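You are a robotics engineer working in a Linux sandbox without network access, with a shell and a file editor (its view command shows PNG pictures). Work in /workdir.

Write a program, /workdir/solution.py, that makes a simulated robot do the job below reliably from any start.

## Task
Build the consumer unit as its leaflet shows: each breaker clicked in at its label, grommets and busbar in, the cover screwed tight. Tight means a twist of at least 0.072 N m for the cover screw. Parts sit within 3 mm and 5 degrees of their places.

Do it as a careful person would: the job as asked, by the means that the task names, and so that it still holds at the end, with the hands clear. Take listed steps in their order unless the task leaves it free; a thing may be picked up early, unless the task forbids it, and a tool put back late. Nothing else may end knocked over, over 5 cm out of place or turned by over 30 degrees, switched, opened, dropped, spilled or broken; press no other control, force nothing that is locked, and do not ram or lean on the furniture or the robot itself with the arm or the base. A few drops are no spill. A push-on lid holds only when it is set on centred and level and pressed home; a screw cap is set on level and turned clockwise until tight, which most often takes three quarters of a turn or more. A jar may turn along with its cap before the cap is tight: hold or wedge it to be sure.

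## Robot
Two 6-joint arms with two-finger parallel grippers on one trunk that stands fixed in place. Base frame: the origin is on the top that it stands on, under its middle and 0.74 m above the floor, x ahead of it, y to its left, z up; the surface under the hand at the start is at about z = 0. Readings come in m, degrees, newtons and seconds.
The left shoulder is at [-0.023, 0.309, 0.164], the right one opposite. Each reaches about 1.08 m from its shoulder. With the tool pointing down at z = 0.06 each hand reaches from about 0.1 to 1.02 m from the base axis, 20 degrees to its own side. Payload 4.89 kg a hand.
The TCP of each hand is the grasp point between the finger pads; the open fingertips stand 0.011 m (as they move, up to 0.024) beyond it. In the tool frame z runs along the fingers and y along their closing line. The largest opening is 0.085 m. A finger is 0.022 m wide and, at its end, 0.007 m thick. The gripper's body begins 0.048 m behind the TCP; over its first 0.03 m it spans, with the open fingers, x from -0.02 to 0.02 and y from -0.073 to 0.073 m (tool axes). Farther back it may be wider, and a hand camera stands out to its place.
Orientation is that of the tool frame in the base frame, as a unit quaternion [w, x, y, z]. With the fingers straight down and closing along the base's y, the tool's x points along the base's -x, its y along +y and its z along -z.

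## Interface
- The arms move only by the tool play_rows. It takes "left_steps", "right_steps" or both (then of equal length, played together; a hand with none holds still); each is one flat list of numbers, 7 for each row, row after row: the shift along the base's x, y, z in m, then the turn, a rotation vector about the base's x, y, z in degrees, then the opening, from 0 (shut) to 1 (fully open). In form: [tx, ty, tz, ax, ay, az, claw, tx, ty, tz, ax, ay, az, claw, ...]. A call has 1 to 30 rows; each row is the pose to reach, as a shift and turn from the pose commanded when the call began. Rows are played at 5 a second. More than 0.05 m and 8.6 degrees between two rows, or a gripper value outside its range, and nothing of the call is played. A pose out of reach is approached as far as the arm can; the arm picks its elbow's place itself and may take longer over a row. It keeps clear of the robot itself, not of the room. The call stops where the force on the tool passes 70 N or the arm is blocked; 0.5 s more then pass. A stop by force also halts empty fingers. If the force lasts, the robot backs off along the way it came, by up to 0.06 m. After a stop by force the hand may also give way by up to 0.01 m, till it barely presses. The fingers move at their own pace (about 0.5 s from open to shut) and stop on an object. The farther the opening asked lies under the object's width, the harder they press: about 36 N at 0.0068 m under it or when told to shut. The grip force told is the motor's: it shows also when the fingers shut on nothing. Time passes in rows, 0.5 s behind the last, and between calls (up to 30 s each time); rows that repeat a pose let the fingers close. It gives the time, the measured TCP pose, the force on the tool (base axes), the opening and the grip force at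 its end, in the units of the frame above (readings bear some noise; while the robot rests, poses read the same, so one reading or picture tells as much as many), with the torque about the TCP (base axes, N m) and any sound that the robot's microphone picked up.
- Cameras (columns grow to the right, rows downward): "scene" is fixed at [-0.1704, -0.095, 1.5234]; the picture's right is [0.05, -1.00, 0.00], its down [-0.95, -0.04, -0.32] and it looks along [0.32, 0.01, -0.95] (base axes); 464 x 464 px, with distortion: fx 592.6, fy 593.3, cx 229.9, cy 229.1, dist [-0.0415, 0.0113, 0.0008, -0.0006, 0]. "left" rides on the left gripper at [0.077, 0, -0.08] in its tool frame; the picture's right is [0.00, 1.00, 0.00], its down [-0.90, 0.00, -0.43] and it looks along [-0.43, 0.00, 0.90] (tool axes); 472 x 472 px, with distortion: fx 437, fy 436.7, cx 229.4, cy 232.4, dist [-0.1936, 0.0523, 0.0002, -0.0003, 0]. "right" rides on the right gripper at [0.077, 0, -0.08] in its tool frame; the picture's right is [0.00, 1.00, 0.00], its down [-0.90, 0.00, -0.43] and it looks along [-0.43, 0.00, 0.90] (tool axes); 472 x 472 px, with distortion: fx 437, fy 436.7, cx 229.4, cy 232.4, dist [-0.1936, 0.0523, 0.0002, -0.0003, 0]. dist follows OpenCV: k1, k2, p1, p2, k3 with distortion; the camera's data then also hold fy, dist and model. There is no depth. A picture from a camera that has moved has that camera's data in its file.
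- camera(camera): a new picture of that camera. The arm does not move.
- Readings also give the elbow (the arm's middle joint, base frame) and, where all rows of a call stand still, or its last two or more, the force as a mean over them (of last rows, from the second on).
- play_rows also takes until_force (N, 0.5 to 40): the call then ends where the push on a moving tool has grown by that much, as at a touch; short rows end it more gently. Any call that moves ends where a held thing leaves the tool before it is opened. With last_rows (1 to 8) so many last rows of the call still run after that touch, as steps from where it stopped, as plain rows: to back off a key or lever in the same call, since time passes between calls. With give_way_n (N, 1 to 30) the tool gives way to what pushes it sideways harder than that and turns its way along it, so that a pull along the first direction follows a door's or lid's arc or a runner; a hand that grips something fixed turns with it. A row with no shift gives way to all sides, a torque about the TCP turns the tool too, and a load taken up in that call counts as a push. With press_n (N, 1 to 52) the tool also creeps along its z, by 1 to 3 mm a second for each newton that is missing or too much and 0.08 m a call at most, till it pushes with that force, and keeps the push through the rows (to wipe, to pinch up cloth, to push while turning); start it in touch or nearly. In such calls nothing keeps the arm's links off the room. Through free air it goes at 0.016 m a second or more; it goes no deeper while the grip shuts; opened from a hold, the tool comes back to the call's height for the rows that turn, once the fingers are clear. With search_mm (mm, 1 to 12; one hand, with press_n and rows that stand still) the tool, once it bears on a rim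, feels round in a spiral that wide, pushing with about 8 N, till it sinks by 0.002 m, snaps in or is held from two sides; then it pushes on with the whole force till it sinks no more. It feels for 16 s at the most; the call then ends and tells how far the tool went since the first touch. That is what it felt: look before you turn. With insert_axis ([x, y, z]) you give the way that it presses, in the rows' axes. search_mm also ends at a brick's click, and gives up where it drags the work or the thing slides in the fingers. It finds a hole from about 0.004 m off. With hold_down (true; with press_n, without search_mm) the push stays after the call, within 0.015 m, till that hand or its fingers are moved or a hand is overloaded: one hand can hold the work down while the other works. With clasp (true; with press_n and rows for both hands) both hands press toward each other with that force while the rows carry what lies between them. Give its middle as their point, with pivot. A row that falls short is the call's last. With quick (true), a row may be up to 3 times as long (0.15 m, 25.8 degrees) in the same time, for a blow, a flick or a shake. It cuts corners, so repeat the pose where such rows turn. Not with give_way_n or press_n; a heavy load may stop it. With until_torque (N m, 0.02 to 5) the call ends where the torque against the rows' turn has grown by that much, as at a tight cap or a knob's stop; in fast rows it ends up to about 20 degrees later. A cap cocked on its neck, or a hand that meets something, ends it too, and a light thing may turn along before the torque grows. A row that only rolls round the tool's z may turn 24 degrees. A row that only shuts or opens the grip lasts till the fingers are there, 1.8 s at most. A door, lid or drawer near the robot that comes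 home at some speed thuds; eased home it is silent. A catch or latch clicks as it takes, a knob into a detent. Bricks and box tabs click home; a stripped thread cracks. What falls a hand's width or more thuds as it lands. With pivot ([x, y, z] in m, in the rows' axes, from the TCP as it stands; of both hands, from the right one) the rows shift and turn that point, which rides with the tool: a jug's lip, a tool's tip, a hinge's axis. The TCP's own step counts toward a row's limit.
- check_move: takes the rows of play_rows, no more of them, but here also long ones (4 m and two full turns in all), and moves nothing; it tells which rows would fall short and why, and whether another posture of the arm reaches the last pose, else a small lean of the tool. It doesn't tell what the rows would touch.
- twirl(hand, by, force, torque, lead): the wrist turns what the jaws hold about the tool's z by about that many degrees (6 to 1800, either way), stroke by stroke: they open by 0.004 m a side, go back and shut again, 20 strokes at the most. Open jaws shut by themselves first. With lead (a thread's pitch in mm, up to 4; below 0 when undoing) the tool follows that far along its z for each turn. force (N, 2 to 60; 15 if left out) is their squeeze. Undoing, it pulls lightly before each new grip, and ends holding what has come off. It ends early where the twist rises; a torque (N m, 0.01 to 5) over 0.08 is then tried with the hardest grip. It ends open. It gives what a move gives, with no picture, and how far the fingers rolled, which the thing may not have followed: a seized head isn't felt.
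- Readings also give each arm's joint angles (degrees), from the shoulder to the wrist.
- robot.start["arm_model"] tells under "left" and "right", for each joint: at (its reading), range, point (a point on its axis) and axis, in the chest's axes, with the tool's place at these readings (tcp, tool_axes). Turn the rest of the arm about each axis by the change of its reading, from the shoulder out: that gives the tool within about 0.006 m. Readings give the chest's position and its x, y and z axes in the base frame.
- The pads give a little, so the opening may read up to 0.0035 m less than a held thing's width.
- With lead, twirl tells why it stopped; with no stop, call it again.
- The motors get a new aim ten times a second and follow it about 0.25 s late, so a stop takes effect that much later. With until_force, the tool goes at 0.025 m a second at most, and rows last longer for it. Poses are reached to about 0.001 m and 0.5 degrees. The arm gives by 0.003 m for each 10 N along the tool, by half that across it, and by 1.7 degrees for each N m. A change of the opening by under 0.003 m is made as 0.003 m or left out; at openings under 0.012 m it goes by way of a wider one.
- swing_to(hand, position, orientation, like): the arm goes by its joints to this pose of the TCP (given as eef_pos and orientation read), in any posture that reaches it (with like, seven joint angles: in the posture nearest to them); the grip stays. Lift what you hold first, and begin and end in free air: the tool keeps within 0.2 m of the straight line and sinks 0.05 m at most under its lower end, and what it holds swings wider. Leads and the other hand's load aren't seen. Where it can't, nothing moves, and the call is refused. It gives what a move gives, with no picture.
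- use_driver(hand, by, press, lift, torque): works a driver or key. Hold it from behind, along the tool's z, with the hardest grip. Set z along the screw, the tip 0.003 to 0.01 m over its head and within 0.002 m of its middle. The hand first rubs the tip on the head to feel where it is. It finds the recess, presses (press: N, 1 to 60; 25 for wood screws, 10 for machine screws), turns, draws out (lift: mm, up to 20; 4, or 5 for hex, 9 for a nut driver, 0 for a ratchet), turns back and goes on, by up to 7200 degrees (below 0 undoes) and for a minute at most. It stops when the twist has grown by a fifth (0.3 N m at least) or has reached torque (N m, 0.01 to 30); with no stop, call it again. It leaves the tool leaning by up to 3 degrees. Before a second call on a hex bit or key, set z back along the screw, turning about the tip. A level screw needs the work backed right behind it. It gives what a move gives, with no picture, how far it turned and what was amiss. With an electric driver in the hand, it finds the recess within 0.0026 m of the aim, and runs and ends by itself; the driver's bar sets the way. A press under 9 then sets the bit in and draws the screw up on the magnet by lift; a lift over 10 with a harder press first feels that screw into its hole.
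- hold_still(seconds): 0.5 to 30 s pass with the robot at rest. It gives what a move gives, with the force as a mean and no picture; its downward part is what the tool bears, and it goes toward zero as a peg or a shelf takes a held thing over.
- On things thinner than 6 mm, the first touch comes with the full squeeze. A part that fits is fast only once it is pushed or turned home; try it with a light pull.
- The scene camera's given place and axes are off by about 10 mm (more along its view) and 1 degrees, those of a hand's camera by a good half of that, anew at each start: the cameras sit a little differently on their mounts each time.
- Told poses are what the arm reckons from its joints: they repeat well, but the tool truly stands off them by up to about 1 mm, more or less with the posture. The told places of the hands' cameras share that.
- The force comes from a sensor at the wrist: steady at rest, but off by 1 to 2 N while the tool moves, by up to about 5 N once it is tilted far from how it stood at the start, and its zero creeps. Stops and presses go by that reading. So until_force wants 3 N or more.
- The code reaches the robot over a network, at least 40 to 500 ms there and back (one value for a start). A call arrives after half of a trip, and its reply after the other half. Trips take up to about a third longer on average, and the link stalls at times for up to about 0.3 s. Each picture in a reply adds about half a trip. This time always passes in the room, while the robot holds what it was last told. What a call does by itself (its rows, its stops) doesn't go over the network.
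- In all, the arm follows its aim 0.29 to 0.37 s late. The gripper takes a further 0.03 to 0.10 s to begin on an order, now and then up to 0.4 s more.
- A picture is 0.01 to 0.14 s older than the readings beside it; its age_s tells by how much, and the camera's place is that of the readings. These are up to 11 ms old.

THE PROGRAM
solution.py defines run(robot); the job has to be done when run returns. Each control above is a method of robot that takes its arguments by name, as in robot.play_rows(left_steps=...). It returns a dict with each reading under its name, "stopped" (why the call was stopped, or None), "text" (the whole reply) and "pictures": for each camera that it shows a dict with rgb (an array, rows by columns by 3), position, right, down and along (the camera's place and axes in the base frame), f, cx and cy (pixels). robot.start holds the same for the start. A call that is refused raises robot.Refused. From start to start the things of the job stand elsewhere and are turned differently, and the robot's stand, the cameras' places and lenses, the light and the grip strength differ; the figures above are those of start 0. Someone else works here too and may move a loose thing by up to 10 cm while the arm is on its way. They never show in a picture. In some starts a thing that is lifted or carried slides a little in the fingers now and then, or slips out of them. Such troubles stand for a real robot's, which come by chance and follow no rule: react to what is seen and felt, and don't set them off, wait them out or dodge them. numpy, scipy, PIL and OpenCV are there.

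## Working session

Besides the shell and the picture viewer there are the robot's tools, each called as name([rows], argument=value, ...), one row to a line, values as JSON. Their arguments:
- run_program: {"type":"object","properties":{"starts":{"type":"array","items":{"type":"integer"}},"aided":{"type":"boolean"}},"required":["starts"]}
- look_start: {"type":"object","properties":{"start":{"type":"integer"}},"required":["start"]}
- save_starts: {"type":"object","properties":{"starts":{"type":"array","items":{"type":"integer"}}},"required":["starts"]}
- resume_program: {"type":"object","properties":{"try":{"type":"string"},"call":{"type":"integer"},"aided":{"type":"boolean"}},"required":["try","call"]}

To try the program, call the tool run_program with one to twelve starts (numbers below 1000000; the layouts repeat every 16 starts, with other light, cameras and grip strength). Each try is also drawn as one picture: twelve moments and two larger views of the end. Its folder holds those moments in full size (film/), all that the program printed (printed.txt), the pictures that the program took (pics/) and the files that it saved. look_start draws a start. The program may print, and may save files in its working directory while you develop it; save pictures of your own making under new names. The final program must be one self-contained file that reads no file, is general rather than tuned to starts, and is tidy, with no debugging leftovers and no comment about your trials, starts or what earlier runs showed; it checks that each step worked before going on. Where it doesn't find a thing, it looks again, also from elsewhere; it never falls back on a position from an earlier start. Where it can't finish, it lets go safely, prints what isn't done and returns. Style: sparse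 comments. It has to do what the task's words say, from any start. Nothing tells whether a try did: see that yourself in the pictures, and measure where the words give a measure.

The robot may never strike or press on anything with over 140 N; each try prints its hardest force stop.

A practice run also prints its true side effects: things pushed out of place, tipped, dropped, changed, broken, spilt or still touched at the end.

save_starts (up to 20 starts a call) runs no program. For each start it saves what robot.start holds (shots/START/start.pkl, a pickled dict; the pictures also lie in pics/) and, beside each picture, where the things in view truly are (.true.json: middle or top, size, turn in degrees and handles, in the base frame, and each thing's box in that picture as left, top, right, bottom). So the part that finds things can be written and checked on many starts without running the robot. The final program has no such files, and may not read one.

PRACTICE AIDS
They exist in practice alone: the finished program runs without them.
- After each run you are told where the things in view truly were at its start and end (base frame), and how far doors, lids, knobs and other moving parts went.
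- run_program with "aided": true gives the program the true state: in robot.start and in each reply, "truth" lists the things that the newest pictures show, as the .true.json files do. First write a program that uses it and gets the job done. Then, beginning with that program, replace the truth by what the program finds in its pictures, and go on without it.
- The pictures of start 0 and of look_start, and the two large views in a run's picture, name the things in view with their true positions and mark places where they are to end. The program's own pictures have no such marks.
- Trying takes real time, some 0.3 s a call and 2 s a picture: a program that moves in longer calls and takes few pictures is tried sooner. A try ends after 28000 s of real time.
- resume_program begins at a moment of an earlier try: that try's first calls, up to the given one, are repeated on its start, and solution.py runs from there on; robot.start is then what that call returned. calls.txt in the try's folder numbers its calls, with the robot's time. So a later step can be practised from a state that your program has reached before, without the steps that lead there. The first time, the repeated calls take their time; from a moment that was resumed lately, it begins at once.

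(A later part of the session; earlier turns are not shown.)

```bash
cd /workdir; cat src/j_work.py
```

```text
# ---------------------------------------------------------------- taking and placing

FIRM, SLIPPED = spread((0.6, 1.5, 0.3), (0.4, 1.5, 0.6)), spread((4, 1.5, 4), (0.5, 8, 0.6))
FIXED = spread((2, 2, 0.8), (0.25, 0.25, 0.4))
TRIES = 20
SCREW_LENGTH, STANDING, PAD_GIVE, TIGHT_NM = 0.014, 0.005, 0.0014, 0.1


class Fitting:
    """How a part goes in: the points that it passes and the height at which it is caught, from its place; the push."""

    def __init__(self, way, caught, force, clicks=False):
        self.way, self.caught, self.force, self.clicks = np.array(way) * MM, caught * MM, force, clicks


class Work:
    def __init__(self, bench):
        self.bench = bench

    def locate(self, part, arm, close):
        """Fits the part to a new picture; tells whether it was about where it was thought to be."""
        views, others = [arm.look()], self.bench.besides(part)
        if part.shape is SCREW:
            T, score = lying_screw(part.middle, views, others, 5, heading(part.T[:3, 2]))
            note("   free", lying_screw(part.middle, views, others, 5)[1])
            seen, T = score > max(0.58, lying_screw(part.middle, views, others, 5)[1] - 0.14), T if close else part.T
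            hidden = views[0].sees(carry(part.T, SCREW.points), others).mean() < 0.5
        else:
            T, score, count = fit_part(part, part.T, views, others, 4, sigma=NEARBY, reaches=WIDE, slack=0)
            seen, hidden = score > (0.35 if is_at(T, part.T) else 0.41 if close else 0.48), count < 20
        note("locate", part.name, score, (T - part.T)[:3, 3] / MM, apart(T, part.T)[1], "hidden" if hidden else "")
        if hidden:
            return True
        if not seen:
            raise Astray(f"the {part.name} has moved")
        (far, angle), part.T = apart(T, part.T), T
        return far < 0.01 and angle < 15

    def take(self, part, move):
        arm, grip, screw = move.arm, move.grip, part.shape is SCREW
        arm.opening = grip.opening
        arm.travel(arm.chain.ik(approach(part.T @ grip.T)))
        arm.way_out = arm.T
        for close, back in enumerate((0.016, 0.002) if screw else (0, 0)):
            if not self.locate(part, arm, close):
                return False
            tool = part.T @ grip.T
            if back == 0 and (np.array(apart(arm.T, tool)) < [0.002, 2]).all():
                break
            if apart(arm.T, tool)[0] > 0.07:
                arm.straight(tool @ shift(z=-0.06))
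            if arm.touch(tool @ shift(z=-back), 6):
                raise Astray(f"something is in the way of the {part.name}")
        if screw:
            arm.settle(shift(z=0.003) @ tool)
            arm.touch(shift(z=-0.004) @ tool, 3, 0.001)
        note("down", (arm.T - tool)[:3, 3] / MM, apart(arm.T, tool)[1])
        held = inv(shift(z=screw * ((tool - arm.T)[2, 3] - PAD_GIVE)) @ arm.T) @ part.T
        arm.grip(0)
        note("gap", arm.gap, grip.width)
        if arm.gap < EMPTY or (move.final and abs(arm.gap - grip.width) > 0.003):
            arm.grip(grip.opening)
            raise Astray(f"the fingers missed the {part.name}")
        arm.load, arm.hold, arm.way_out = Thing(part.name, part.shape, held), arm.gap, hoist(part.shape, part.T, arm.T)
        self.bench.things = self.bench.besides(part)
        return True

    def check_hold(self, arm, view):
        """Corrects the load's place in the hand."""
        def fitted(T, sigma):
            return fit(arm.load.shape, T, [view], sigma, arm.T[:3, :3], WIDE[1:], pivot=arm.T[:3, 3], slack=0)[:2]

        T, score = fitted(arm.held, FIRM)
        slips = [(0, 0, 0)] + [(x, z, a) for x in (-5, 0, 5) for z in (0, 5) for a in (-10, 0, 10) if score < 0.55]
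        slid = max((fitted(arm.T @ pose((x * MM, 0, z * MM), ry(a)) @ arm.load.T, SLIPPED) for x, z, a in slips), key=lambda f: f[1])
        note("   firm", score, "slid", slid[1], (inv(arm.T) @ slid[0] - arm.load.T)[:3, 3] / MM)
        if slid[1] > score + 0.05:
            T, score = slid
        held = inv(arm.T) @ T
        note("in hand", score, (held - arm.load.T)[:3, 3] / MM, np.degrees(rotvec(held[:3, :3] @ arm.load.T[:3, :3].T)))
        if score < 0.4:
            raise Trouble(f"can't see how the {arm.load.name} is held")
        arm.load.T = held

    def box_from(self, arm, view):
        """The box's pose as this arm has it in its present posture; once the cover is on, that shows it."""
        shown = next((t for t in self.bench.named("cover") if t.done), self.bench.box)
        place = inv(self.bench.box.T) @ shown.T
        others = self.bench.besides(shown) + ([Thing("load", arm.load.shape, arm.held)] if arm.load else [])
        T, score, count = fit(shown.shape, arm.box @ place, [view], FIXED, reaches=WIDE, others=others, slack=0)
        note("box", score, count, (inv(arm.box @ place) @ T)[:3, 3] / MM)
        return T @ inv(place) if score > 0.5 and count > 30 else arm.box

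    def let_go(self, part, move):
        arm = move.arm
        part.T, arm.load = arm.held, None
        self.bench.things.append(part)
        arm.grip(move.grip.opening)
        arm.way_out = approach(arm.T)
        arm.straight(arm.way_out)

    def carry_to(self, part, move, T):
        arm = move.arm
        arm.travel(arm.chain.ik(hoist(part.shape, T, T @ move.grip.T)))
        arm.way_out = arm.T

    def set_down(self, part, move):
        arm, sure = move.arm, False
        self.carry_to(part, move, move.target)
        if part.shape is not SCREW:
            with contextlib.suppress(Trouble):
                self.check_hold(arm, arm.look())
                sure = True
        tool = move.target @ inv(arm.load.T)
        if self.held_badly(part, move, move.target):
            tool, sure = move.target @ move.grip.T, False
        if not arm.touch(shift(z=0.012) @ tool):
            arm.touch(shift(z=-0.04) @ tool, 3, 0.001)
        elif sure or part.shape is SCREW:
            self.bench.unseen.append(Thing("unseen", tube(30, arm.held[2, 3] / MM), pose(move.target[:3, 3] * [1, 1, 0])))
            raise Trouble("the place on the table isn't free")
        note("set", (arm.T - tool)[:3, 3] / MM)
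        self.let_go(part, move)
        part.T = move.target
        if not sure:
            self.bench.search(part)

    def held_badly(self, part, move, T):
        """Whether the part has slid so far in the fingers that they can't leave it at T."""
        arm, grip = move.arm, move.grip
        far, angle = apart(arm.load.T, inv(grip.T))
        as_held = Grip(inv(arm.load.T), grip.width, grip.opening, 0, True)
        return (far > 0.004 or angle > 5) and Planner(self.bench, part).cost(arm, as_held, T, SQUEEZE) == np.inf

    def aim(self, part, move):
        """Looks at the load and the box; gives the box's pose as this arm has it."""
        view = move.arm.look()
        self.check_hold(move.arm, view)
        if self.held_badly(part, move, self.bench.box.T @ move.target):
            raise Trouble(f"the {part.name} has slid in the fingers")
        return self.box_from(move.arm, view)

    def push_home(self, arm, tool, fitting, more=0):
        """Presses the load in; tells whether the hand got to its pose tool and the load holds there."""
        arm.press(fitting.force + more)
        note("press", (arm.T - tool)[:3, 3] / MM, arm.force, arm.heard)
        if (arm.T - tool)[2, 3] > 0.0025:
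            return False
        return not fitting.clicks or "snap" in arm.heard or arm.touch(shift(z=0.003) @ arm.T, 3, 0.0005)

    def seat(self, part, move, fitting):
        arm = move.arm
        arm.heard = ""
        if is_at(arm.held, arm.box @ move.target) and self.push_home(arm, arm.box @ move.target @ inv(arm.load.T), fitting):
            self.let_go(part, move)
            part.T, part.done = self.bench.box.T @ move.target, True
            return
        self.carry_to(part, move, arm.box @ shift(fitting.way[0, 0]) @ move.target)
        for attempt in range(4):
            box, arm.heard = self.aim(part, move), ""
            tool = box @ move.target @ inv(arm.load.T)

            def at(point):
                return pose(box[:3, :3] @ point) @ tool

            def height():
                return (arm.T - tool)[2, 3]

            if not any(arm.touch(at(point)) for point in fitting.way):
                arm.touch(at(-0.004 * Z), 5, 0.002)
            note("touch", (arm.T - tool)[:3, 3] / MM, arm.force)
            if fitting.caught < height() < fitting.way[-1, 2]:
                arm.press(9, search_mm=2 + attempt)
                note("search", (arm.T - tool)[:3, 3] / MM, arm.force)
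                if 0.003 < height() < fitting.caught:
                    arm.touch(shift(z=-0.004 - height()) @ arm.T, 8, 0.002)
                    note("on", (arm.T - tool)[:3, 3] / MM, arm.force)
            if height() < fitting.caught and self.push_home(arm, tool, fitting, 2 * attempt):
                self.let_go(part, move)
                return self.confirm(part, move)
            if part.shape is GROMMET and 0.0025 < height() < 0.0045:
                raise Proud("the grommet won't go all the way in")
            arm.straight(arm.way_out)
        raise Trouble(f"the {part.name} won't go in")

    def confirm(self, part, move):
        """Sees that the part has stayed in its place."""
        arm, bench = move.arm, self.bench
        part.T = bench.box.T @ move.target
        for attempt in range(3):
            view = arm.look_at(part.middle, 0.2 + 0.05 * attempt, angles((20, 35))) if attempt else arm.look()
            if view is None:
                continue
            goal, others = self.box_from(arm, view) @ move.target, bench.besides(part)
            T, score, count = fit(part.shape, goal, [view], spread((2, 2, 2), (2, 2, 2)), others=others, slack=0)
            far, angle = apart(T, goal)
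            note("seated", score, count, (inv(goal) @ T)[:3, 3] / MM, angle)
            if score > 0.52 and count > 20 and far < 0.003 and angle < 4:
                part.done = True
                return
        raise Astray(f"the {part.name} isn't in its place")

    def stand_in_hole(self, screw, move):
        """Feels for the hole with the screw's tip, each time where it is likeliest."""
        arm, offsets = move.arm, lattice(4, 0.2)

        def probe(offset):
            arm.settle(pose(offset + 0.004 * Z) @ on_lid)
            arm.touch(pose(offset - 0.011 * Z) @ on_lid, 3, 0.001)
            note("probe", offset[:2] / MM, (arm.T - on_lid)[:3, 3] / MM)
            return (arm.T - on_lid)[:3, 3]

        def back_off():
            arm.straight(shift(z=(on_lid - arm.T)[2, 3] + 0.008) @ arm.T, 0.004)

        self.carry_to(screw, move, arm.box @ move.target)
        for _ in range(2):
            for _ in range(2):
                on_lid = shift(z=SCREW_LENGTH - STANDING) @ self.box_from(arm, arm.look()) @ move.target @ inv(arm.load.T)
                arm.touch(shift(z=0.01) @ on_lid @ shift(y=0.005))
            if not arm.touch(shift(z=-0.007) @ on_lid @ shift(y=0.005), 3, 0.001):
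                raise Trouble("the screw's tip doesn't meet the cover")
            note("level", (arm.T - on_lid)[2, 3] / MM, "toward", arm.T[:2, 2])
            on_lid[2, 3] = arm.T[2, 3]
            belief = np.exp(-0.5 * (offsets ** 2).sum(1) / 0.0011 ** 2)
            for _ in range(10):
                back_off()
                reached = probe(offsets[ndimage.gaussian_filter(belief.reshape(41, 41), 2.5).argmax()])
                if reached[2] < -0.0045:
                    self.let_go(screw, move)
                    screw.T, screw.done = self.bench.box.T @ move.target, True
                    return
                miss = np.linalg.norm((offsets - reached)[:, :2], axis=1)
                in_thread, in_lid = (1 / (1 + np.exp((miss - radius) / 0.00015)) for radius in (0.0006, 0.0014))
                belief *= 0.04 + (in_lid - in_thread if reached[2] < -0.0012 else 1 - in_lid)
            back_off()
        raise Trouble("the screw doesn't find its hole")

    def plan(self, part, places, failed):
        """The next move: of this part, or else of a neighbour that is in its way."""
        bench = self.bench
        for margins in (USUAL, SQUEEZE):
            if move := Planner(bench, part).next_move(places, margins, failed):
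                return part, move
        loose = [t for t in bench.besides(part) if isinstance(t, Part) and t.kind.grips and not t.done and t.name != "driver"]
        for neighbour in sorted(loose, key=lambda t: np.linalg.norm(t.middle - part.middle))[:4]:
            planner = Planner(bench, neighbour)
            if Planner(bench, part, [neighbour]).next_move(places, USUAL):
                bench.unseen.append(Thing("unseen", tube(110, 1), pose(part.middle * [1, 1, 0])))
                move = planner.to_table(planner.rests()[0], planner.starts(USUAL))
                bench.unseen.pop()
                if move:
                    return neighbour, move
        planner = Planner(bench, part)
        if move := part.shape is not SCREW and planner.rescue(failed) or planner.next_move(places, BOLD, failed):
            return part, move
        raise Trouble(f"no hand can get at the {part.name}")

    def recover(self, part, move, trouble):
        """Gets the hand clear and empty, and finds out where the part is."""
        arm = move.arm
        for _ in range(4):
            try:
                if arm.load and arm.gap < EMPTY:
                    part.T, arm.load = arm.held, None
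                elif arm.load and arm.gap < arm.hold - 0.005:
                    arm.hold, arm.load.T = arm.gap, shift(z=0.03) @ arm.load.T
                if not arm.withdraw() and arm.load:
                    trouble = Astray(f"the {part.name} is stuck")
                    self.let_go(part, move)
                if arm.load:
                    self.put_away(part, move)
                    return
                break
            except Trouble as again:
                note("again", again)
                trouble = again
        if arm.load:
            raise trouble
        if isinstance(trouble, Astray):
            self.bench.search(part)

    def put_away(self, part, move):
        if part.name == "driver":
            return self.return_driver(part, move)
        planner = Planner(self.bench, part)
        for rest in planner.rests():
            if down := planner.to_table(rest, [(0, move.arm, move.grip)]):
                return self.set_down(part, down)
        raise Trouble(f"there is no place for the {part.name}")

    def persist(self, part, places, finish):
        """Brings the part to one of the places, by way of the table if need be, and has finish do the rest."""
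        failed, proud, last = [], 0, f"the {part.name} can't be gripped as needed"
        for arm in self.bench.arms:
            arm.stalls.clear()
        for _ in range(TRIES):
            thing, move = self.plan(part, places, failed)
            note("plan", thing.name, move.arm.name, move.final, move.cost, downward(move.grip, thing.T))
            failed.append((move.arm, move.grip))
            try:
                if not self.take(thing, move):
                    failed.pop()
                    continue
                failed.clear()
                if move.final:
                    return finish(part, move)
                self.set_down(thing, move)
            except Trouble as trouble:
                note("TROUBLE", trouble)
                last, middle = str(trouble), thing.middle
                self.bench.shunned += [] if move.final else [carry(move.target, thing.shape.centre)]
                self.recover(thing, move, trouble)
                if np.linalg.norm(thing.middle - middle) > 0.005:
                    failed.clear()
                proud += isinstance(trouble, Proud)
                if proud == 2:
                    part.T, part.felt, proud = part.T @ part.kind.twin, True, 0
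        raise Trouble(last)

    def install(self, part, places, fitting=None):
        """Puts the part in whichever of the places is free and handiest."""
        taken = [inv(self.bench.box.T) @ t.T for t in self.bench.named(part.name) if t.done]
        free = [place for place in places if all(apart(place, T)[0] > MM for T in taken)]
        self.persist(part, free, functools.partial(self.seat, fitting=fitting) if fitting else self.stand_in_hole)

    def drive(self, driver, move, screw):
        arm, head = move.arm, inv(self.bench.box.T) @ screw.T
        place = pose(head[:3, 3] + 0.01 * Z)
        ends = Planner(self.bench, driver).endings([place], [(arm, move.grip)])
        if not ends:
            raise Trouble("the driver can't be brought to the screw")
        end = min(ends, key=lambda m: m.cost + apart(arm.held, arm.box @ m.target)[1] / 200)
        self.carry_to(driver, end, arm.box @ end.target)
        for dx, dy in ((0, 0), (0, 0), (2, 0), (-2, 0), (0, 2), (0, -2)):
            tool = shift(dx * MM, dy * MM) @ self.aim(driver, end) @ end.target @ inv(arm.load.T)
            arm.touch(tool)
            arm.heard = ""
            reply = arm.call("use_driver", hand=arm.name, by=5400, press=10, lift=4, torque=TIGHT_NM)
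            sunk = (tool - arm.T)[2, 3]
            note("drive", reply["stopped"], arm.heard, (arm.T - tool)[:3, 3] / MM)
            arm.straight(shift(z=0.012) @ arm.T, 0.005)
            arm.straight(arm.way_out)
            if "twist" in str(reply["stopped"]) and sunk > 0.0115:
                return
        raise Trouble("a screw won't go tight")

    def return_driver(self, driver, move):
        arm = move.arm
        self.carry_to(driver, move, driver.T)
        for attempt in range(3):
            self.check_hold(arm, arm.look())
            tool = driver.T @ inv(arm.load.T)
            arm.touch(shift(z=-0.004) @ tool)
            note("home", (arm.T - tool)[:3, 3] / MM)
            if (arm.T - tool)[2, 3] > 0.05:
                arm.press(6, search_mm=3 + attempt)
                arm.touch(shift(z=(tool - arm.T)[2, 3] - 0.004) @ arm.T)
                note("home", (arm.T - tool)[:3, 3] / MM)
            if (arm.T - tool)[2, 3] < 0.006:
                return self.let_go(driver, move)
            arm.straight(arm.way_out)
        raise Trouble("the driver won't go into its block")

    def tighten(self):
        loose = self.bench.named("screw")

        def finish(driver, move):
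            while loose:
                self.drive(driver, move, loose[0])
                loose.pop(0)
            self.return_driver(driver, move)

        self.persist(self.bench.named("driver")[0], [shift(z=LID_Z + 0.015)], finish)

    def clear_hands(self):
        for arm in self.bench.arms:
            with contextlib.suppress(Trouble):
                if arm.load:
                    arm.touch(shift(z=-arm.held[2, 3] - 0.005) @ arm.T)
                    arm.load = None
                    arm.grip(min(arm.gap + 0.016, FULL_GAP))
                    arm.way_out = approach(arm.T)
                if not arm.parked:
                    arm.travel(PARKED)
```

```bash
cd /workdir; cat src/k_run.py src/f_parts.py; cat dev/mk.sh; ls dev
```

```text
# ---------------------------------------------------------------- the job

def steps(bench):
    """The leaflet's steps in their order, as (what is to be done, how)."""
    work = Work(bench)

    def grommet():
        part = next(t for t in bench.named("grommet") if not t.done)
        work.install(part, [shift(x, NOTCH_Y, NOTCH_Z) for x in NOTCHES], Fitting([(0, 0, 35)], 26, 24))

    def breaker(name):
        x = bench.labels[name]
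        over = 69 if x > 0.07 else 11
        work.install(bench.named(name)[0], [shift(x, 0, RAIL_Z)], Fitting([(2, 0, over), (0, 0, over - 1)], 3.3, 22, True))

    def busbar():
        ways = [bench.labels[name] for paint, (name, width) in BREAKERS.items() if width == 1 and paint != "white"]
        x = np.mean(ways) + np.sign(bench.labels[BREAKERS["black"][0]] - np.mean(ways)) * 0.009
        work.install(bench.named("busbar")[0], [shift(x, SLOT_Y, SLOT_Z)], Fitting([(0, 0, 13)], 6, 24))

    def cover():
        work.install(bench.named("cover")[0], [shift(z=RIM_Z)], Fitting([(0, 0, 18)], 3, 8))

    def screw():
        part = Part("screw", 24)
        bench.search(part)
        work.install(part, [shift(x, 0, LID_Z + STANDING) for x in HOLES])

    return ([("finding the parts", bench.survey)] + [(f"grommet {k + 1}", grommet) for k in range(3)]
            + [(name, functools.partial(breaker, name)) for name, _ in BREAKERS.values()]
            + [("busbar", busbar), ("cover", cover), ("screw 1", screw), ("screw 2", screw), ("tightening", work.tighten)])


def run(robot):
    bench = Bench(robot)
    to_do = steps(bench)
    try:
        while to_do:
            to_do[0][1]()
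            to_do.pop(0)
        print("The consumer unit is built.")
    except (Trouble, robot.Refused) as trouble:
        print(f"Stopped: {trouble}. Not done: {', '.join(name for name, _ in to_do)}.")
    Work(bench).clear_hands()


# ---------------------------------------------------------------- the parts and the ways to hold them

HALF_TURN = turn(rz(180))
RAIL_Z, SLOT_Y, SLOT_Z, NOTCH_Y, NOTCH_Z, RIM_Z, LID_Z = np.array([17.2, -35, 54.5, 73.45, 51.5, 82.7, 86.3]) * MM
NOTCHES, HOLES = np.array([-60, 0, 60]) * MM, np.array([-104, 104]) * MM
BREAKERS = {"red": ("main switch", 2), "black": ("earth leakage breaker", 2), "purple": ("oven breaker", 1),
            "yellow": ("hob breaker", 1), "blue": ("socket breaker", 1), "orange": ("fan breaker", 1),
            "green": ("lighting breaker", 1), "white": ("blanking piece", 1)}


def resting(shape, R):
    return pose((0, 0, -(shape.corners @ R[2]).min()), R)


class Grip:
    """The TCP's pose on a part, the width that it holds, and the opening that it comes and goes with."""

    def __init__(self, T, width, opening, cost, final):
        self.T, self.width, self.opening, self.cost, self.final = T, width, opening, cost, final


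def grips(across, width, spares, tips, cost=0.0, final=False, ahead=-Z):
    """tips holds (the middle of the fingertips in mm, the hand's lean from ahead about the closing line)."""
    found = []
    for (tip, lean), (k, spare), side in itertools.product(tips, enumerate(spares), (1, -1)):
        R = aiming(from_rotvec(math.radians(lean) * across) @ ahead, side * across)
        T = pose(np.array(tip) * MM - tip_reach(width * MM - 0.002) * R[:, 2], R)
        found.append(Grip(T, width * MM, (width + 2 * spare) * MM, cost + 0.3 * k + final * abs(lean) / 20, final))
    return found


def leaning(leans, low):
    """Fingertips that lean both ways, with their lower corner at this height."""
    return [((0, 0, low + 11 * math.sin(math.radians(a))), s * a) for a in leans for s in (-1, 1)]


def pinches(shape, R):
    """Where pads that close along R's y meet opposite faces, as (cost, width, the middle of the fingertips)."""
    spans = shape.corners @ R
    xs, zs = (np.arange(spans[:, k].min() - lead, spans[:, k].max() + 0.012, 0.002) for k, lead in ((0, 0.012), (2, 0.0275)))
    plane = np.array([(x, 0, z) for x in xs for z in zs]) @ R.T
    low, high = (np.lib.stride_tricks.sliding_window_view(
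        s * (50 - 50 * np.minimum(shape.cast(50 * s * R[:, 1], plane - 50 * s * R[:, 1])[0], 2)).reshape(len(xs), -1), (11, 16))
        for s in (-1, 1))
    for i, k in itertools.product(range(0, low.shape[0], 3), range(low.shape[1])):
        a, b = low[i, k].min(), high[i, k].max()
        area = 4 * ((low[i, k] < a + MM) & (high[i, k] > b - MM)).sum()
        if area >= 12 and 0.006 < b - a < 0.05 and (k < 5 or k % 3 == 0):
            tip = R @ [xs[i + 5], (a + b) / 2, zs[k + 15] + MM]
            yield 2 + 12 / math.sqrt(area) + np.linalg.norm(tip - shape.centre) / 0.04, round(b - a, 3), tip


def makeshift_grips(shape, T):
    """Many ways to pinch a part that lies awkwardly, the best first; it will turn to suit a hand that is askew."""
    twists = [(abs(a) / 20 + abs(b) / 8, turn(rz(a) @ rx(b))) for a in (0, -20, 20, -40, 40) for b in (0, -12, 12)]
    solids, found = Solids([Thing("part", shape, pose())]), []
    for across, angle in itertools.product((X, Y, Z), range(0, 360, 15)):
        R = aiming(from_rotvec(math.radians(angle) * across) @ np.roll(across, 1), across)
        if T[2, :3] @ R[:, 2] < -0.45:
            found += [(cost + more, width, pose(tip, R) @ twist) for cost, width, tip in pinches(shape, R) for more, twist in twists]
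    for cost, width, tip in sorted(found, key=lambda f: f[0]):
        for tool in (tip @ side @ shift(z=-tip_reach(width - 0.002)) for side in (pose(), HALF_TURN) if (T @ tip)[2, 3] > 0):
            for opening in width + np.array([0.007, 0.014, 0.022]):
                if solids.gaps(moved(tool, hand_balls(opening))).min() > 0.0025:
                    yield Grip(tool, width, opening, cost, False)
                    break


class Kind:
    """rests are the ways to lie on the table, the usual ones first; after the turn twin, a part looks much the same."""

    def __init__(self, plain, rests, holds=(), usual=1, twin=None):
        self.plain, self.rests, self.grips, self.usual, self.twin = plain, rests, holds, usual, twin


def breaker_kind(ways):
    plain = breaker_shape(ways, None)
    holds = grips(Y, 44.2, (9, 5), [((x, 0, 49), 0) for x in ((-4, 4) if ways == 1 else (0,))], final=True)
    holds += grips(Y, 44.2, (9, 5), leaning((25, 45, 60, 90), 48.5))
    holds += grips(X, 18 * ways - 0.5, (7,), [((0, 0, 44), 0)] + leaning((25, 50), 42), 0.5)
    for s, end in itertools.product((-1, 1), repeat=2):
        holds += grips(Z, 45.5, (8,), [((0, 36 * end, 22.75), a) for a in (0, -30 * s * end)], 1.0, ahead=s * X)
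    return Kind(plain, [resting(plain, R) for R in (rz(0), ry(90), rx(90))], holds, ways, HALF_TURN)


def grommet_kind():
    holds = grips(Y, 9, (8, 4), [((0, 0, 14), 0)], final=True)
    holds += grips(Y, 9, (8, 4), [((x, 0, 18), 0) for x in (-5, 0, 5)], 0.5, True)
    holds += grips(Y, 9, (8, 4), leaning((25, 45), 12) + leaning((25,), 17) + [((0, 0, 12), a) for a in (-135, 135)])
    holds += grips(X, 34, (7,), [((0, 0, 16), 0)] + [((0, s * y, z), -s * a) for s in (-1, 1)
                                                     for y, z, a in ((4.3, 12, 45), (-3.4, 15, 90))], 0.5)
    rests = [resting(GROMMET, R) for R in (rz(0), rx(90), ry(90), rx(180))]
    return Kind(GROMMET, rests, holds, twin=rests[3])


def busbar_kind():
    def tab(*tips):
        return [((0, s * y, z), -s * a) for y, z, a in tips for s in (-1, 1)]

    holds = grips(X, 21.4, (7,), tab((3, 16, 0), (3.5, 18, 20), (5.4, 15.6, 35)), final=True)
    holds += grips(X, 21.4, (7,), tab((-3.4, 26.5, 90), (1, 20, 65)))
    return Kind(BUSBAR, [pose(), resting(BUSBAR, rx(90))], holds, 2)


def screw_kind():
    """In a tight place the hand leans, with a corner of the fingertips at or beyond the screw, and may be turned askew."""
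    def cornered(x, across, beyond):
        side = np.cross(Z, across)
        return [([x, 0, 0.5] + np.sign(a) * (11 * from_rotvec(math.radians(a) * across) @ side + beyond * side), a)
                for a in (0, -15, 15, -30, 30, -40, 40, -50, 50, -60, 60)]

    holds = [grip for grip in grips(Y, 8.9, (5,), [((8, 0, 0.5), 0)], final=True) if grip.T[0, 0] > 0]
    for askew in range(-75, 91, 15):
        across, cost = rz(askew) @ Y, 0.3 + min(abs(askew), 60) / 30
        if abs(askew) < 45:
            holds += grips(across, 8.9, (5, 3.5), cornered(1.6, across, 0), cost)
        else:
            holds += grips(across, 4.6, (11,), cornered(-4.5, across, 3), cost)
            holds += grips(across, 4.6, (11,), cornered(-4.5, across, 0), cost + 1.5)
    for grip in holds:
        grip.T = inv(SCREW_LYING) @ grip.T
    return Kind(SCREW, [SCREW_LYING], holds)


KINDS = {
    1: breaker_kind(1), 2: breaker_kind(2), "grommet": grommet_kind(), "busbar": busbar_kind(), "screw": screw_kind(),
    "cover": Kind(COVER, [shift(z=0.006)], grips(Y, 11, (5,), [((0, 36.95, 7), 0)], final=True), twin=HALF_TURN),
    "driver": Kind(DRIVER, [shift(z=0.006)], grips(Y, 42, (12,), [((0, 0, 185), 0)], final=True), twin=HALF_TURN),
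    "rack": Kind(RACK, [pose()]), "holder": Kind(HOLDER, [pose()]), "block": Kind(BLOCK, [pose()]),
    "leaflet": Kind(LEAFLET, [pose((0, 0, 0.005), rx(55))]),
}


class Part(Thing):
    """A thing of the job. In its place it may stand in so many ways, evenly turned about z."""

    def __init__(self, name, ways=1, kind=None, shape=None, paint=None):
        self.kind, self.ways, self.paint = KINDS[kind or name], ways, paint
        self.done = self.felt = False
        super().__init__(name, shape or self.kind.plain, None)

    def look_alikes(self, T):
        return [T] if self.kind.twin is None or self.paint == "white" or self.felt else [T, T @ self.kind.twin]


def inventory():
    parts = [Part(name, 1 + (paint == "white"), width, None if paint == "white" else breaker_shape(width, paint), paint)
             for paint, (name, width) in BREAKERS.items()]
    parts += [Part(name, 2) for name in ("grommet", "grommet", "grommet", "busbar")]
    parts += [Part(name) for name in ("cover", "rack", "holder", "block")]
    return parts + [Part("leaflet", shape=LEAFLET_BULK), Part("driver", 12)]
#!/bin/bash
# mk.sh [state path] [last step]
cd /workdir
cat src/*.py dev/rec.py > solution.py
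if [ -f "$1" ]; then cat "$@" >> solution.py; else
echo "def run(robot): devrun(robot, '$1' or None, ${2:-99})" >> solution.py; fi
python3 -c "import ast;ast.parse(open('solution.py').read())"
cal0.pkl
cal0.py
cal_0.pkl
cal_1.pkl
cal_10.pkl
cal_11.pkl
cal_12.pkl
cal_13.pkl
cal_14.pkl
cal_15.pkl
cal_2.pkl
cal_3.pkl
cal_4.pkl
cal_5.pkl
cal_6.pkl
cal_7.pkl
cal_8.pkl
cal_9.pkl
chaos.py
drops.py
e1.py
e10.py
e11.py
e2.py
e3.py
e4.py
e5.py
e6.py
e7.py
e8.py
e9.py
fake.py
fitself.py
ims0.pkl
ims1.pkl
ins.py
inv_0.pkl
inv_1.pkl
inv_10.pkl
inv_11.pkl
inv_12.pkl
inv_13.pkl
inv_14.pkl
inv_15.pkl
inv_2.pkl
inv_3.pkl
inv_4.pkl
inv_5.pkl
inv_6.pkl
inv_7.pkl
inv_8.pkl
inv_9.pkl
lib.py
m2.py
m3.py
measure.py
mk.sh
models_p.py
mont.py
n.sh
o1
o2
pv.py
rec.py
replay.py
sdata.pkl
show.py
state_inv0_0.pkl
state_inv10_0.pkl
state_inv11_0.pkl
state_inv12_0.pkl
state_inv13_0.pkl
state_inv14_0.pkl
state_inv15_0.pkl
state_inv1_0.pkl
state_inv2_0.pkl
state_inv3_0.pkl
state_inv4_0.pkl
state_inv5_0.pkl
state_inv6_0.pkl
state_inv7_0.pkl
state_inv8_0.pkl
state_inv9_0.pkl
state_inv_0.pkl
state_inv_1.pkl
state_inv_10.pkl
state_inv_11.pkl
state_inv_12.pkl
state_inv_13.pkl
state_inv_14.pkl
state_inv_15.pkl
state_inv_2.pkl
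state_inv_3.pkl
state_inv_4.pkl
state_inv_5.pkl
state_inv_6.pkl
state_inv_7.pkl
state_inv_8.pkl
state_inv_9.pkl
sum.sh
t_32.py
t_64.py
t_64b.py
t_64c.py
t_b1.py
t_b2.py
t_b3.py
t_b4.py
t_cal.py
t_det.py
t_det2.py
t_det3.py
t_f0.py
t_f1.py
t_f2.py
t_fo.py
t_foot.py
t_g1.py
t_g10.py
t_g2.py
t_g3.py
t_g9.py
t_hard.py
t_hard2.py
t_hit.py
t_hit2.py
t_inv.py
t_inv2.py
t_lid.py
t_lid2.py
t_map.py
t_mc.py
t_mv.py
t_p32.py
t_p7.py
t_plan.py
t_r1.py
t_r2.py
t_r3.py
t_r4.py
t_s1.py
t_s2.py
t_s3.py
t_s4.py
t_sc.py
t_screw.py
t_screw2.py
t_screw3.py
t_screw4.py
t_sdata.py
t_self.py
t_sev.py
t_sfit.py
t_sh.py
t_sh2.py
t_slip.py
t_stall.py
t_strip.py
t_sv.py
t_sweep.py
t_tilt.py
t_v.py
t_v2.py
t_v3.py
t_v4.py
t_v5.py
t_v6.py
t_v7.py
t_why.py
t_x.py
tab.py
vis0.py
x0.py
x5.py
```

```bash
cd /workdir; cat src/d_room.py src/g_arm.py
```

```text
# ---------------------------------------------------------------- clearances

class Solids:
    """Posed blocks and cylinders, to measure distances to."""

    def __init__(self, things):
        rows = [(t.T[:3, :3], carry(t.T, t.shape.mid[k]), t.shape.half[k], t.shape.round[k])
                for t in things for k in np.flatnonzero(t.shape.solid)]
        R, mid, self.half, self.round = (np.array(c) for c in zip(*rows))
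        self.axes = np.concatenate(R, 1)
        self.offset = np.einsum("mij,mi->mj", R, mid).ravel()

    def gaps(self, balls):
        d = np.abs(balls[:, :3] @ self.axes - self.offset).reshape(len(balls), -1, 3)
        d[:, self.round, 0] = np.hypot(d[:, self.round, 0], d[:, self.round, 1])
        d[:, self.round, 1] = 0
        d -= self.half
        out = np.maximum(d, 0)
        return (np.sqrt((out * out).sum(-1)) + np.minimum(d.max(-1), 0)).min(1) - balls[:, 3]


def moved(T, balls):
    return np.c_[carry(T, balls[:, :3]), balls[:, 3]]


@functools.lru_cache(256)
def hand_balls(gap):
    """Balls that fill the gripper in the tool frame; the bulky ones have some room to spare."""
    tip, g = tip_reach(gap) / MM, gap / 2 / MM
    balls = [(0, 0, -105, 42), (0, 0, -140, 45), (83, 0, -92, 23), (58, 0, -103, 12),
             (-43, 0, -81, 21), (-43, 0, -99, 21), (0, 0, -67, 22)]
    for s in (-1, 1):
        balls += [(x, s * (g + 3.6), tip - z, 3.6) for x in (-7.4, 0, 7.4) for z in (3.6, 11, 18, 26, 34)]
        balls += [(x, s * (g + y), tip, 0) for x in (-11, 11) for y in (0, 7.2)]
        balls += [(0, s * (g + 7), tip - z, 7.5) for z in (13, 22, 31)]
        balls += [(x, s * (g + y), tip - z, 10) for x in (-10, 10) for y, z in ((8, 49), (20, 48))]
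        balls += [(x, s * (g + 8 - t * (g - 5)), tip - 49 - t * (tip + 32), 9) for x in (-11, 11) for t in (0.25, 0.5)]
        balls += [(0, s * 24, -72, 23), (0, s * 56, -68, 18), (0, s * (36 + 0.6 * g), tip - 66, 17)]
    return np.array(balls) * MM


@functools.lru_cache(256)
def jaw_balls(width, opening):
    """Points in the room that the pads sweep as they shut."""
    ys = [s * y for s in (-1, 1) for y in np.arange(width / 2 + MM, opening / 2, MM)]
    return np.array([(x, y, tip_reach(width) - z, 0) for x in (-0.008, 0.008) for y in ys for z in (0.003, 0.02)])


@functools.lru_cache(64)
def part_balls(shape):
    """Small balls along the edges of a carried part."""
    P = shape.outline(shape.centre + X)[0]
    _, first = np.unique(np.round(P / 0.008), axis=0, return_index=True)
    P = np.r_[P[first], shape.corners] if not shape.round[shape.solid].any() else P[::2]
    return np.c_[P, np.zeros(len(P))]


def overlaps(thing, others):
    balls = moved(thing.T, np.r_[part_balls(thing.shape), [[*thing.shape.centre, 0]]])
    return bool(others) and Solids(others).gaps(balls).min() < -0.003


def finger_shape(gap):
    tip, g = tip_reach(gap) / MM, gap / 2 / MM
    pieces = []
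    for s in (-1, 1):
        pieces += [box("black", 11.8, (s * (g - 0.7), s * (g + 8.5)), (tip - 39, tip + 0.8)),
                   box("black", 9, (s * g, s * (g + 15)), (tip - 39, tip - 3)),
                   box("black", 20, (s * (g - 2), s * (g + 32)), (-70, tip - 34))]
    return Shape(pieces, 1000)


def tube(r, length):
    return Shape([rod("grey", 0, 0, r, (0, length))], 1000)


FLANGE = tube(76, 30)
FOOT = Shape([rod("grey", 0, 0, 76, (0, 95), solid=False), rod("grey", 0, 0, 77, (37, 95)), rod("grey", 0, 0, 62, (37, 232))], 1000)
HOUSING, UPPER_TUBE, ELBOW, FORE_TUBE = tube(63, 150), tube(52, 425), tube(60, 270), tube(44, 392)
WRIST_TUBE, KNUCKLE = tube(42, 250), tube(42, 160)
GRIPPER = Shape([rod("grey", 0, 0, 42, (-300, -78)), box("grey", 21, 74, (-90, 25)),
                 box("grey", (-57, 102), 20, (-112, -70))], 1000)
MAST = [Thing("mast", Shape([rod("grey", 0, 0, 48, (0, 80)), box("grey", (-100, 68), 28, (80, 104))], 1000), pose()),
        Thing("mast", Shape([rod("grey", 0, 0, 18, (0, 700)), rod("grey", 0, 0, 110, (700, 1100))], 1000), pose((0, 0, 0.1), ry(-14)))]
SELF_MARGIN = 0.016


def arm_things(chain, q):
    """The links, from the base to the hand."""
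    T, side, shoulder, elbow, wrist, out = chain.frames(q)
    across = aiming(side, Z)
    links = [(FOOT, pose(chain.base)), (HOUSING, pose(shoulder + 0.062 * side, across)),
             (UPPER_TUBE, pose(shoulder + 0.138 * side, aiming(elbow - shoulder, side))),
             (FORE_TUBE, pose(elbow + 0.007 * side, aiming(wrist - elbow, side))),
             (ELBOW, pose(elbow - 0.058 * side, across)), (WRIST_TUBE, pose(wrist - 0.06 * side, across)),
             (KNUCKLE, pose(wrist + SIDE * side - 0.055 * out, aiming(out, side))), (GRIPPER, T)]
    return [Thing("arm", shape, place) for shape, place in links]


def arm_balls(chain, q):
    """The tool pose, and balls along the upper arm, the forearm and the wrist."""
    T, side, shoulder, elbow, wrist, out = chain.frames(q)
    knuckle, top = wrist + SIDE * side, T[:3, 3] - HAND * T[:3, 2]

    def row(a, b, n, r):
        return np.c_[a + np.linspace(0, 1, n)[:, None] * (b - a), np.full(n, r)]

    heel = shoulder - 0.03 * unit(elbow - shoulder)
    upper = [row(shoulder + 0.1 * side, shoulder + 0.175 * side, 3, 0.066), row(heel + 0.138 * side, elbow + 0.138 * side, 9, 0.062),
             row(elbow - 0.02 * side, elbow + 0.17 * side, 4, 0.07)]
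    fore = row(elbow, wrist, 9, 0.052)
    joints = [row(wrist - 0.025 * side, knuckle, 5, 0.05), row(knuckle - 0.025 * out, top, 4, 0.05),
              row(top - 0.025 * T[:3, 2], top + 0.07 * T[:3, 2], 4, 0.05)]
    return T, np.concatenate(upper), fore, np.concatenate(joints)


class Space:
    """Tells how clear of the room and of the robot a posture of one arm is."""

    def __init__(self, chain, things, other_arm, stalls, gap, load=None, floor=0.0):
        self.chain, self.stalls, self.floor = chain, stalls, floor
        self.room, self.robot = Solids(things), Solids(other_arm + MAST)
        self.hand = hand_balls(gap) if load is None else np.r_[hand_balls(gap), load]
        self.knuckles = (np.abs(self.hand[:, 1]) > gap / 2 + 0.012) & (self.hand[:, 3] > 0.009)

    def of_hand(self, T):
        return self.room.gaps(moved(T, self.hand)).min()

    def gaps(self, q):
        """To the room, to the robot itself, and down to the floor level."""
        T, upper, fore, wrist = arm_balls(self.chain, q)
        hand, own = moved(T, self.hand), arm_things(self.chain, q)
        balls = np.r_[hand, wrist, fore, upper]
        bulk = np.where(balls[:, 3] > 0.015, 0.007, 0)
        bulk[:len(hand)] -= 0.011 * self.knuckles
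        n, m = len(hand) + len(wrist), len(balls) - len(upper)
        robot = min((self.robot.gaps(balls) + bulk).min(), (Solids(own[:3]).gaps(balls[:n]) + bulk[:n]).min(),
                    Solids(own[3:4]).gaps(hand).min() + 0.007)
        robot = min([robot - SELF_MARGIN] + [effort(q, stall) - 0.04 for stall in self.stalls])
        balls[len(hand):len(hand) + 5, 3] += 0.014
        balls[n:m, 3] += 0.014
        room = self.room.gaps(balls)
        room[m:] *= 6  # the upper arm's way is known closely, and it can't be lifted
        return np.array([room.min(), robot, (balls[:m, 2] - balls[:m, 3]).min() - self.floor])


LEVERS = np.radians([0.6, 0.6, 0.5, 0.3, 0.27, 0.12])
WAY_MARGINS = np.array([0.018, 0.008, 0.0])


def effort(a, b):
    """Roughly how far the hand goes between two postures."""
    return np.linalg.norm((a - b) * LEVERS, axis=-1)


def route(space, start, goal, margins, rounds=500):
    """Postures that lead from start to goal; near its ends the way may be as tight as they are."""
    ends = [(q, np.minimum(space.gaps(q) - 0.001, margins)) for q in (start, goal)]

    def fits(q):
        need = np.min([margins] + [gaps for end, gaps in ends if effort(q, end) < 0.15], 0)
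        return (space.gaps(q) >= need).all()

    def free(a, b):
        n = math.ceil(effort(a, b) / 0.02)
        return all(fits(a + (b - a) * k / n) for k in sorted(range(1, n + 1), key=lambda k: -(k & -k)))

    def shorten(way):
        if len(way) < 3:
            return way
        far = next(k for k in range(len(way) - 1, 0, -1) if k == 1 or free(way[0], way[k]))
        return way[:1] + shorten(way[far:])

    if free(start, goal):
        return [start, goal]
    for rise in (0.04, 0.1, 0.2):
        way = [start, *(space.chain.ik(shift(z=rise) @ space.chain.fk(q)) for q in (start, goal)), goal]
        if all(q is not None for q in way) and all(free(a, b) for a, b in zip(way, way[1:])):
            return shorten(way)
    rng, trees = np.random.default_rng(1), [[[start]], [[goal]]]
    for k in range(rounds):
        aim = start + rng.random(6) * (goal - start) + rng.normal(size=6) * (15 + k / 8) * [1, 0.6, 0.8, 0.8, 0.6, 1.5]
        aim = np.clip(aim, space.chain.limits[:, 0] + 5, space.chain.limits[:, 1] - 5)
        aim[4] = np.clip(aim[4], 8, 165)
        for side, longest in ((k % 2, 0.25), (1 - k % 2, np.inf)):
            branch = min(trees[side], key=lambda way: effort(way[-1], aim))
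            aim = branch[-1] + (aim - branch[-1]) * min(1, longest / max(effort(branch[-1], aim), 1e-9))
            if not free(branch[-1], aim):
                break
            trees[side].append(branch + [aim])
        else:
            return shorten(trees[0][-1] + trees[1][-1][-2::-1])
    return None


# ---------------------------------------------------------------- moving and looking

class Trouble(Exception):
    """A step didn't work out."""


class Stalled(Trouble):
    """An arm didn't get where it was sent."""


class Astray(Trouble):
    """A part isn't where it was thought to be."""


class Proud(Trouble):
    """A grommet stands as high in its notch as it would upside down."""


PARKED = np.array([100.0, -25, 70, 45, 90, 0])
CAMERA_LEAN, EMPTY = 25.5, 0.003


class Arm:
    def __init__(self, bench, name):
        start = bench.robot.start
        self.bench, self.name = bench, name
        self.chain = Chain(start["arm_model"][name], np.array(start["chest position"]))
        self.read(start)
        self.opening = min(self.gap, FULL_GAP)
        self.mount, self.load, self.box, self.way_out = np.eye(4), None, None, None
        self.hold, self.heard, self.stalls = 0.0, "", []
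        self.lens = inv(self.T) @ View(start["pictures"][name], self.mount).told

    def read(self, reply):
        w, x, y, z = reply[self.name + "_orientation"]
        self.T = pose(reply[self.name + "_eef_pos"], Rotation.from_quat([x, y, z, w]).as_matrix())
        self.q = np.delete(np.array(reply[self.name + "_joint angles"], float), 2)
        self.gap, self.force = reply[self.name + "_finger_gap"], np.array(reply[self.name + "_ft_force"])

    @property
    def other(self):
        return next(arm for arm in self.bench.arms if arm is not self)

    @property
    def parked(self):
        return effort(self.q, PARKED) < 0.03

    @property
    def held(self):
        return self.T @ self.load.T

    def call(self, tool, **arguments):
        reply = getattr(self.bench.robot, tool)(**arguments)
        for arm in self.bench.arms:
            arm.read(reply)
        self.heard += str(reply.get("heard", ""))
        if self.load and self.gap < max(self.hold - 0.005, EMPTY):
            raise Astray(f"the {self.load.name} slipped")
        return reply

    def rows(self, poses):
        claw = min(1.0, self.opening / FULL_GAP)
        return {self.name + "_steps": [float(v) for T in poses for v in (
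            *(T[:3, 3] - self.T[:3, 3]), *np.degrees(rotvec(T[:3, :3] @ self.T[:3, :3].T)), claw)]}

    def play(self, poses, **options):
        """Plays TCP poses as rows, till they end or one call is stopped; gives the last reply."""
        while True:
            n = next((k for k, T in enumerate(poses[:30]) if apart(self.T, T)[1] > 165), 30)
            part, poses = poses[:n], poses[n:]
            reply = self.call("play_rows", **self.rows(part), **options)
            if "blocked" in str(reply["stopped"]):
                self.stalls.append(self.q)
                raise Stalled(f"the {self.name} arm is blocked")
            if reply["stopped"] or not poses or apart(self.T, part[-1])[0] > 0.008:
                return reply

    def arrive(self, poses, within):
        """Checks that the last of the poses is reached; else notes the posture ahead as one to shun."""
        misses = np.array([apart(self.T, T) for T in poses]) / [within, 3]
        if misses[-1].max() > 1:
            ahead = self.chain.ik(poses[min(misses.sum(1).argmin() + 1, len(poses) - 1)], margin=0)
            note("STALL", self.q, ahead if ahead is not None else "")
            self.stalls += [] if ahead is None else [ahead]
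            raise Stalled(f"the {self.name} hand fell short")

    def follow(self, poses, **options):
        if stopped := self.play(poses + poses[-1:], **options)["stopped"]:
            raise Trouble(stopped)
        self.arrive(poses, 0.008)

    def straight(self, T, step=0.01):
        self.follow(line(self.T, T, step), until_force=20)

    def withdraw(self):
        """Gets out by the way that was planned, or else straight up; tells whether it did."""
        for T in (self.way_out, shift(z=0.08) @ self.T):
            if self.way_out is not None and not self.play(line(self.T, T, 0.01), until_force=30)["stopped"]:
                self.way_out = None
        return self.way_out is None

    def touch(self, T, force=5, step=0.005):
        """Goes straight toward T; tells whether something was met on the way."""
        poses = line(self.T, T, step)
        met = bool(self.play(poses + [T], until_force=force)["stopped"])
        if not met:
            self.arrive(poses, 0.004)
        return met

    def settle(self, T):
        """Comes down to T till it is met closely: the joints stick, but alike each time."""
        for _ in range(4):
            self.follow(line(self.T, shift(z=0.006) @ T, 0.01) + [shift(z=z) @ T for z in (0.008, 0.004, 0)])
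            if np.linalg.norm((self.T - T)[:2, 3]) < 0.00025:
                break

    def press(self, force, **options):
        """Pushes down with this force, and eases off again."""
        before = self.force[2]
        self.play([self.T] * 8, press_n=force, insert_axis=[0, 0, -1], **options)
        self.play([shift(z=0.00034 * max(0, self.force[2] - before)) @ self.T] * 2)

    def grip(self, opening):
        self.opening = opening
        return self.play([self.T] * 3)

    def space(self, gap=None, load=None, without=(), floor=0.0, other=None):
        things = [t for t in self.bench.obstacles() if t not in without]
        balls = None if load is None else moved(load.T, part_balls(load.shape))
        other = arm_things(self.other.chain, PARKED if other is None else other)
        return Space(self.chain, things, other, self.stalls, self.gap if gap is None else gap, balls, floor)

    def way_to(self, q):
        """The postures, a row apart, of a free way above all that may stand on the table."""
        gap = self.gap if self.load else max(self.gap, self.opening)
        space = self.space(gap, self.load, floor=self.bench.floor, other=self.other.q)
        way = route(space, self.q, q, WAY_MARGINS) or route(space, self.q, q, WAY_MARGINS / 3)
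        if way is None:
            raise Stalled(f"there is no free way for the {self.name} arm")
        postures, ticks = [], np.linspace(0, 1, 41)
        for a, b in zip(way, way[1:]):
            fine = [self.chain.fk(a + (b - a) * t) for t in ticks]
            steps = np.array([apart(A, B) for A, B in zip(fine, fine[1:])]) / [0.04, 7.5]
            along = np.r_[0, np.cumsum(steps.max(1) + 1e-9)]
            postures += [a + (b - a) * t for t in np.interp(np.linspace(0, along[-1], math.ceil(along[-1]) + 1), along, ticks)]
        return np.array(postures[1:])

    def travel(self, q):
        """Goes to a posture; where the arm won't go on, it backs off and goes round."""
        if q is None:
            raise Trouble(f"the place is out of the {self.name} arm's reach")
        if self.way_out is not None and apart(self.T, self.way_out)[0] > 0.008:
            self.straight(self.way_out)
        self.way_out = None
        if q is not PARKED and not self.other.parked:
            self.other.travel(PARKED)
        for _ in range(5):
            way = self.way_to(q)
            with contextlib.suppress(Stalled):
                return self.follow([self.chain.fk(posture) for posture in way])
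            left = effort(self.q, q)
            self.play(line(self.T, self.chain.fk(way[max(effort(way, self.q).argmin() - 2, 0)])))
            if left < 0.05:
                break
        raise Stalled(f"the {self.name} arm doesn't get through")

    def screens(self, q, other):
        return arm_things(self.chain, q)[:5] + arm_things(self.other.chain, other) + MAST

    def look(self):
        picture = self.bench.robot.camera(camera=self.name)["pictures"][self.name]
        fingers = Thing("fingers", finger_shape(self.gap), self.T)
        return View(picture, self.mount, [fingers] + self.screens(self.q, self.other.q))

    def outlook(self, target, distance, angles, others=()):
        """The handiest posture for a view of target, of these (heading, lean, cost); None if there is none."""
        options, space = [], self.space(floor=self.bench.floor)
        for yaw, lean, cost in angles:
            R = rz(yaw) @ ry(CAMERA_LEAN - lean) @ DOWN
            T = pose(target - distance * R @ self.lens[:3, 2] - R @ self.lens[:3, 3], R)
            T[2, 3] = max(T[2, 3], self.bench.floor + 0.026)
            q = self.chain.ik(T, margin=8)
            if q is not None:
                options.append((cost + effort(q, self.q), q, carry(T, self.lens[:3, 3])))
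        for _, q, eye in sorted(options, key=lambda o: o[0]):
            if (space.gaps(q) >= WAY_MARGINS).all() and in_sight(eye, target[None], [*self.screens(q, PARKED), *others])[0]:
                return q
        return None

    def look_at(self, target, distance, angles, others=()):
        for _ in range(3):
            q = self.outlook(np.asarray(target, float), distance, angles, others)
            if q is None:
                break
            self.opening = FULL_GAP
            with contextlib.suppress(Stalled):
                self.travel(q)
                return self.look()
        return None


def angles(leans, yaws=range(-180, 180, 15)):
    """Camera headings and leans; each later lean is less welcome."""
    return [(yaw, lean, 0.4 * k) for k, lean in enumerate(leans) for yaw in yaws]
```

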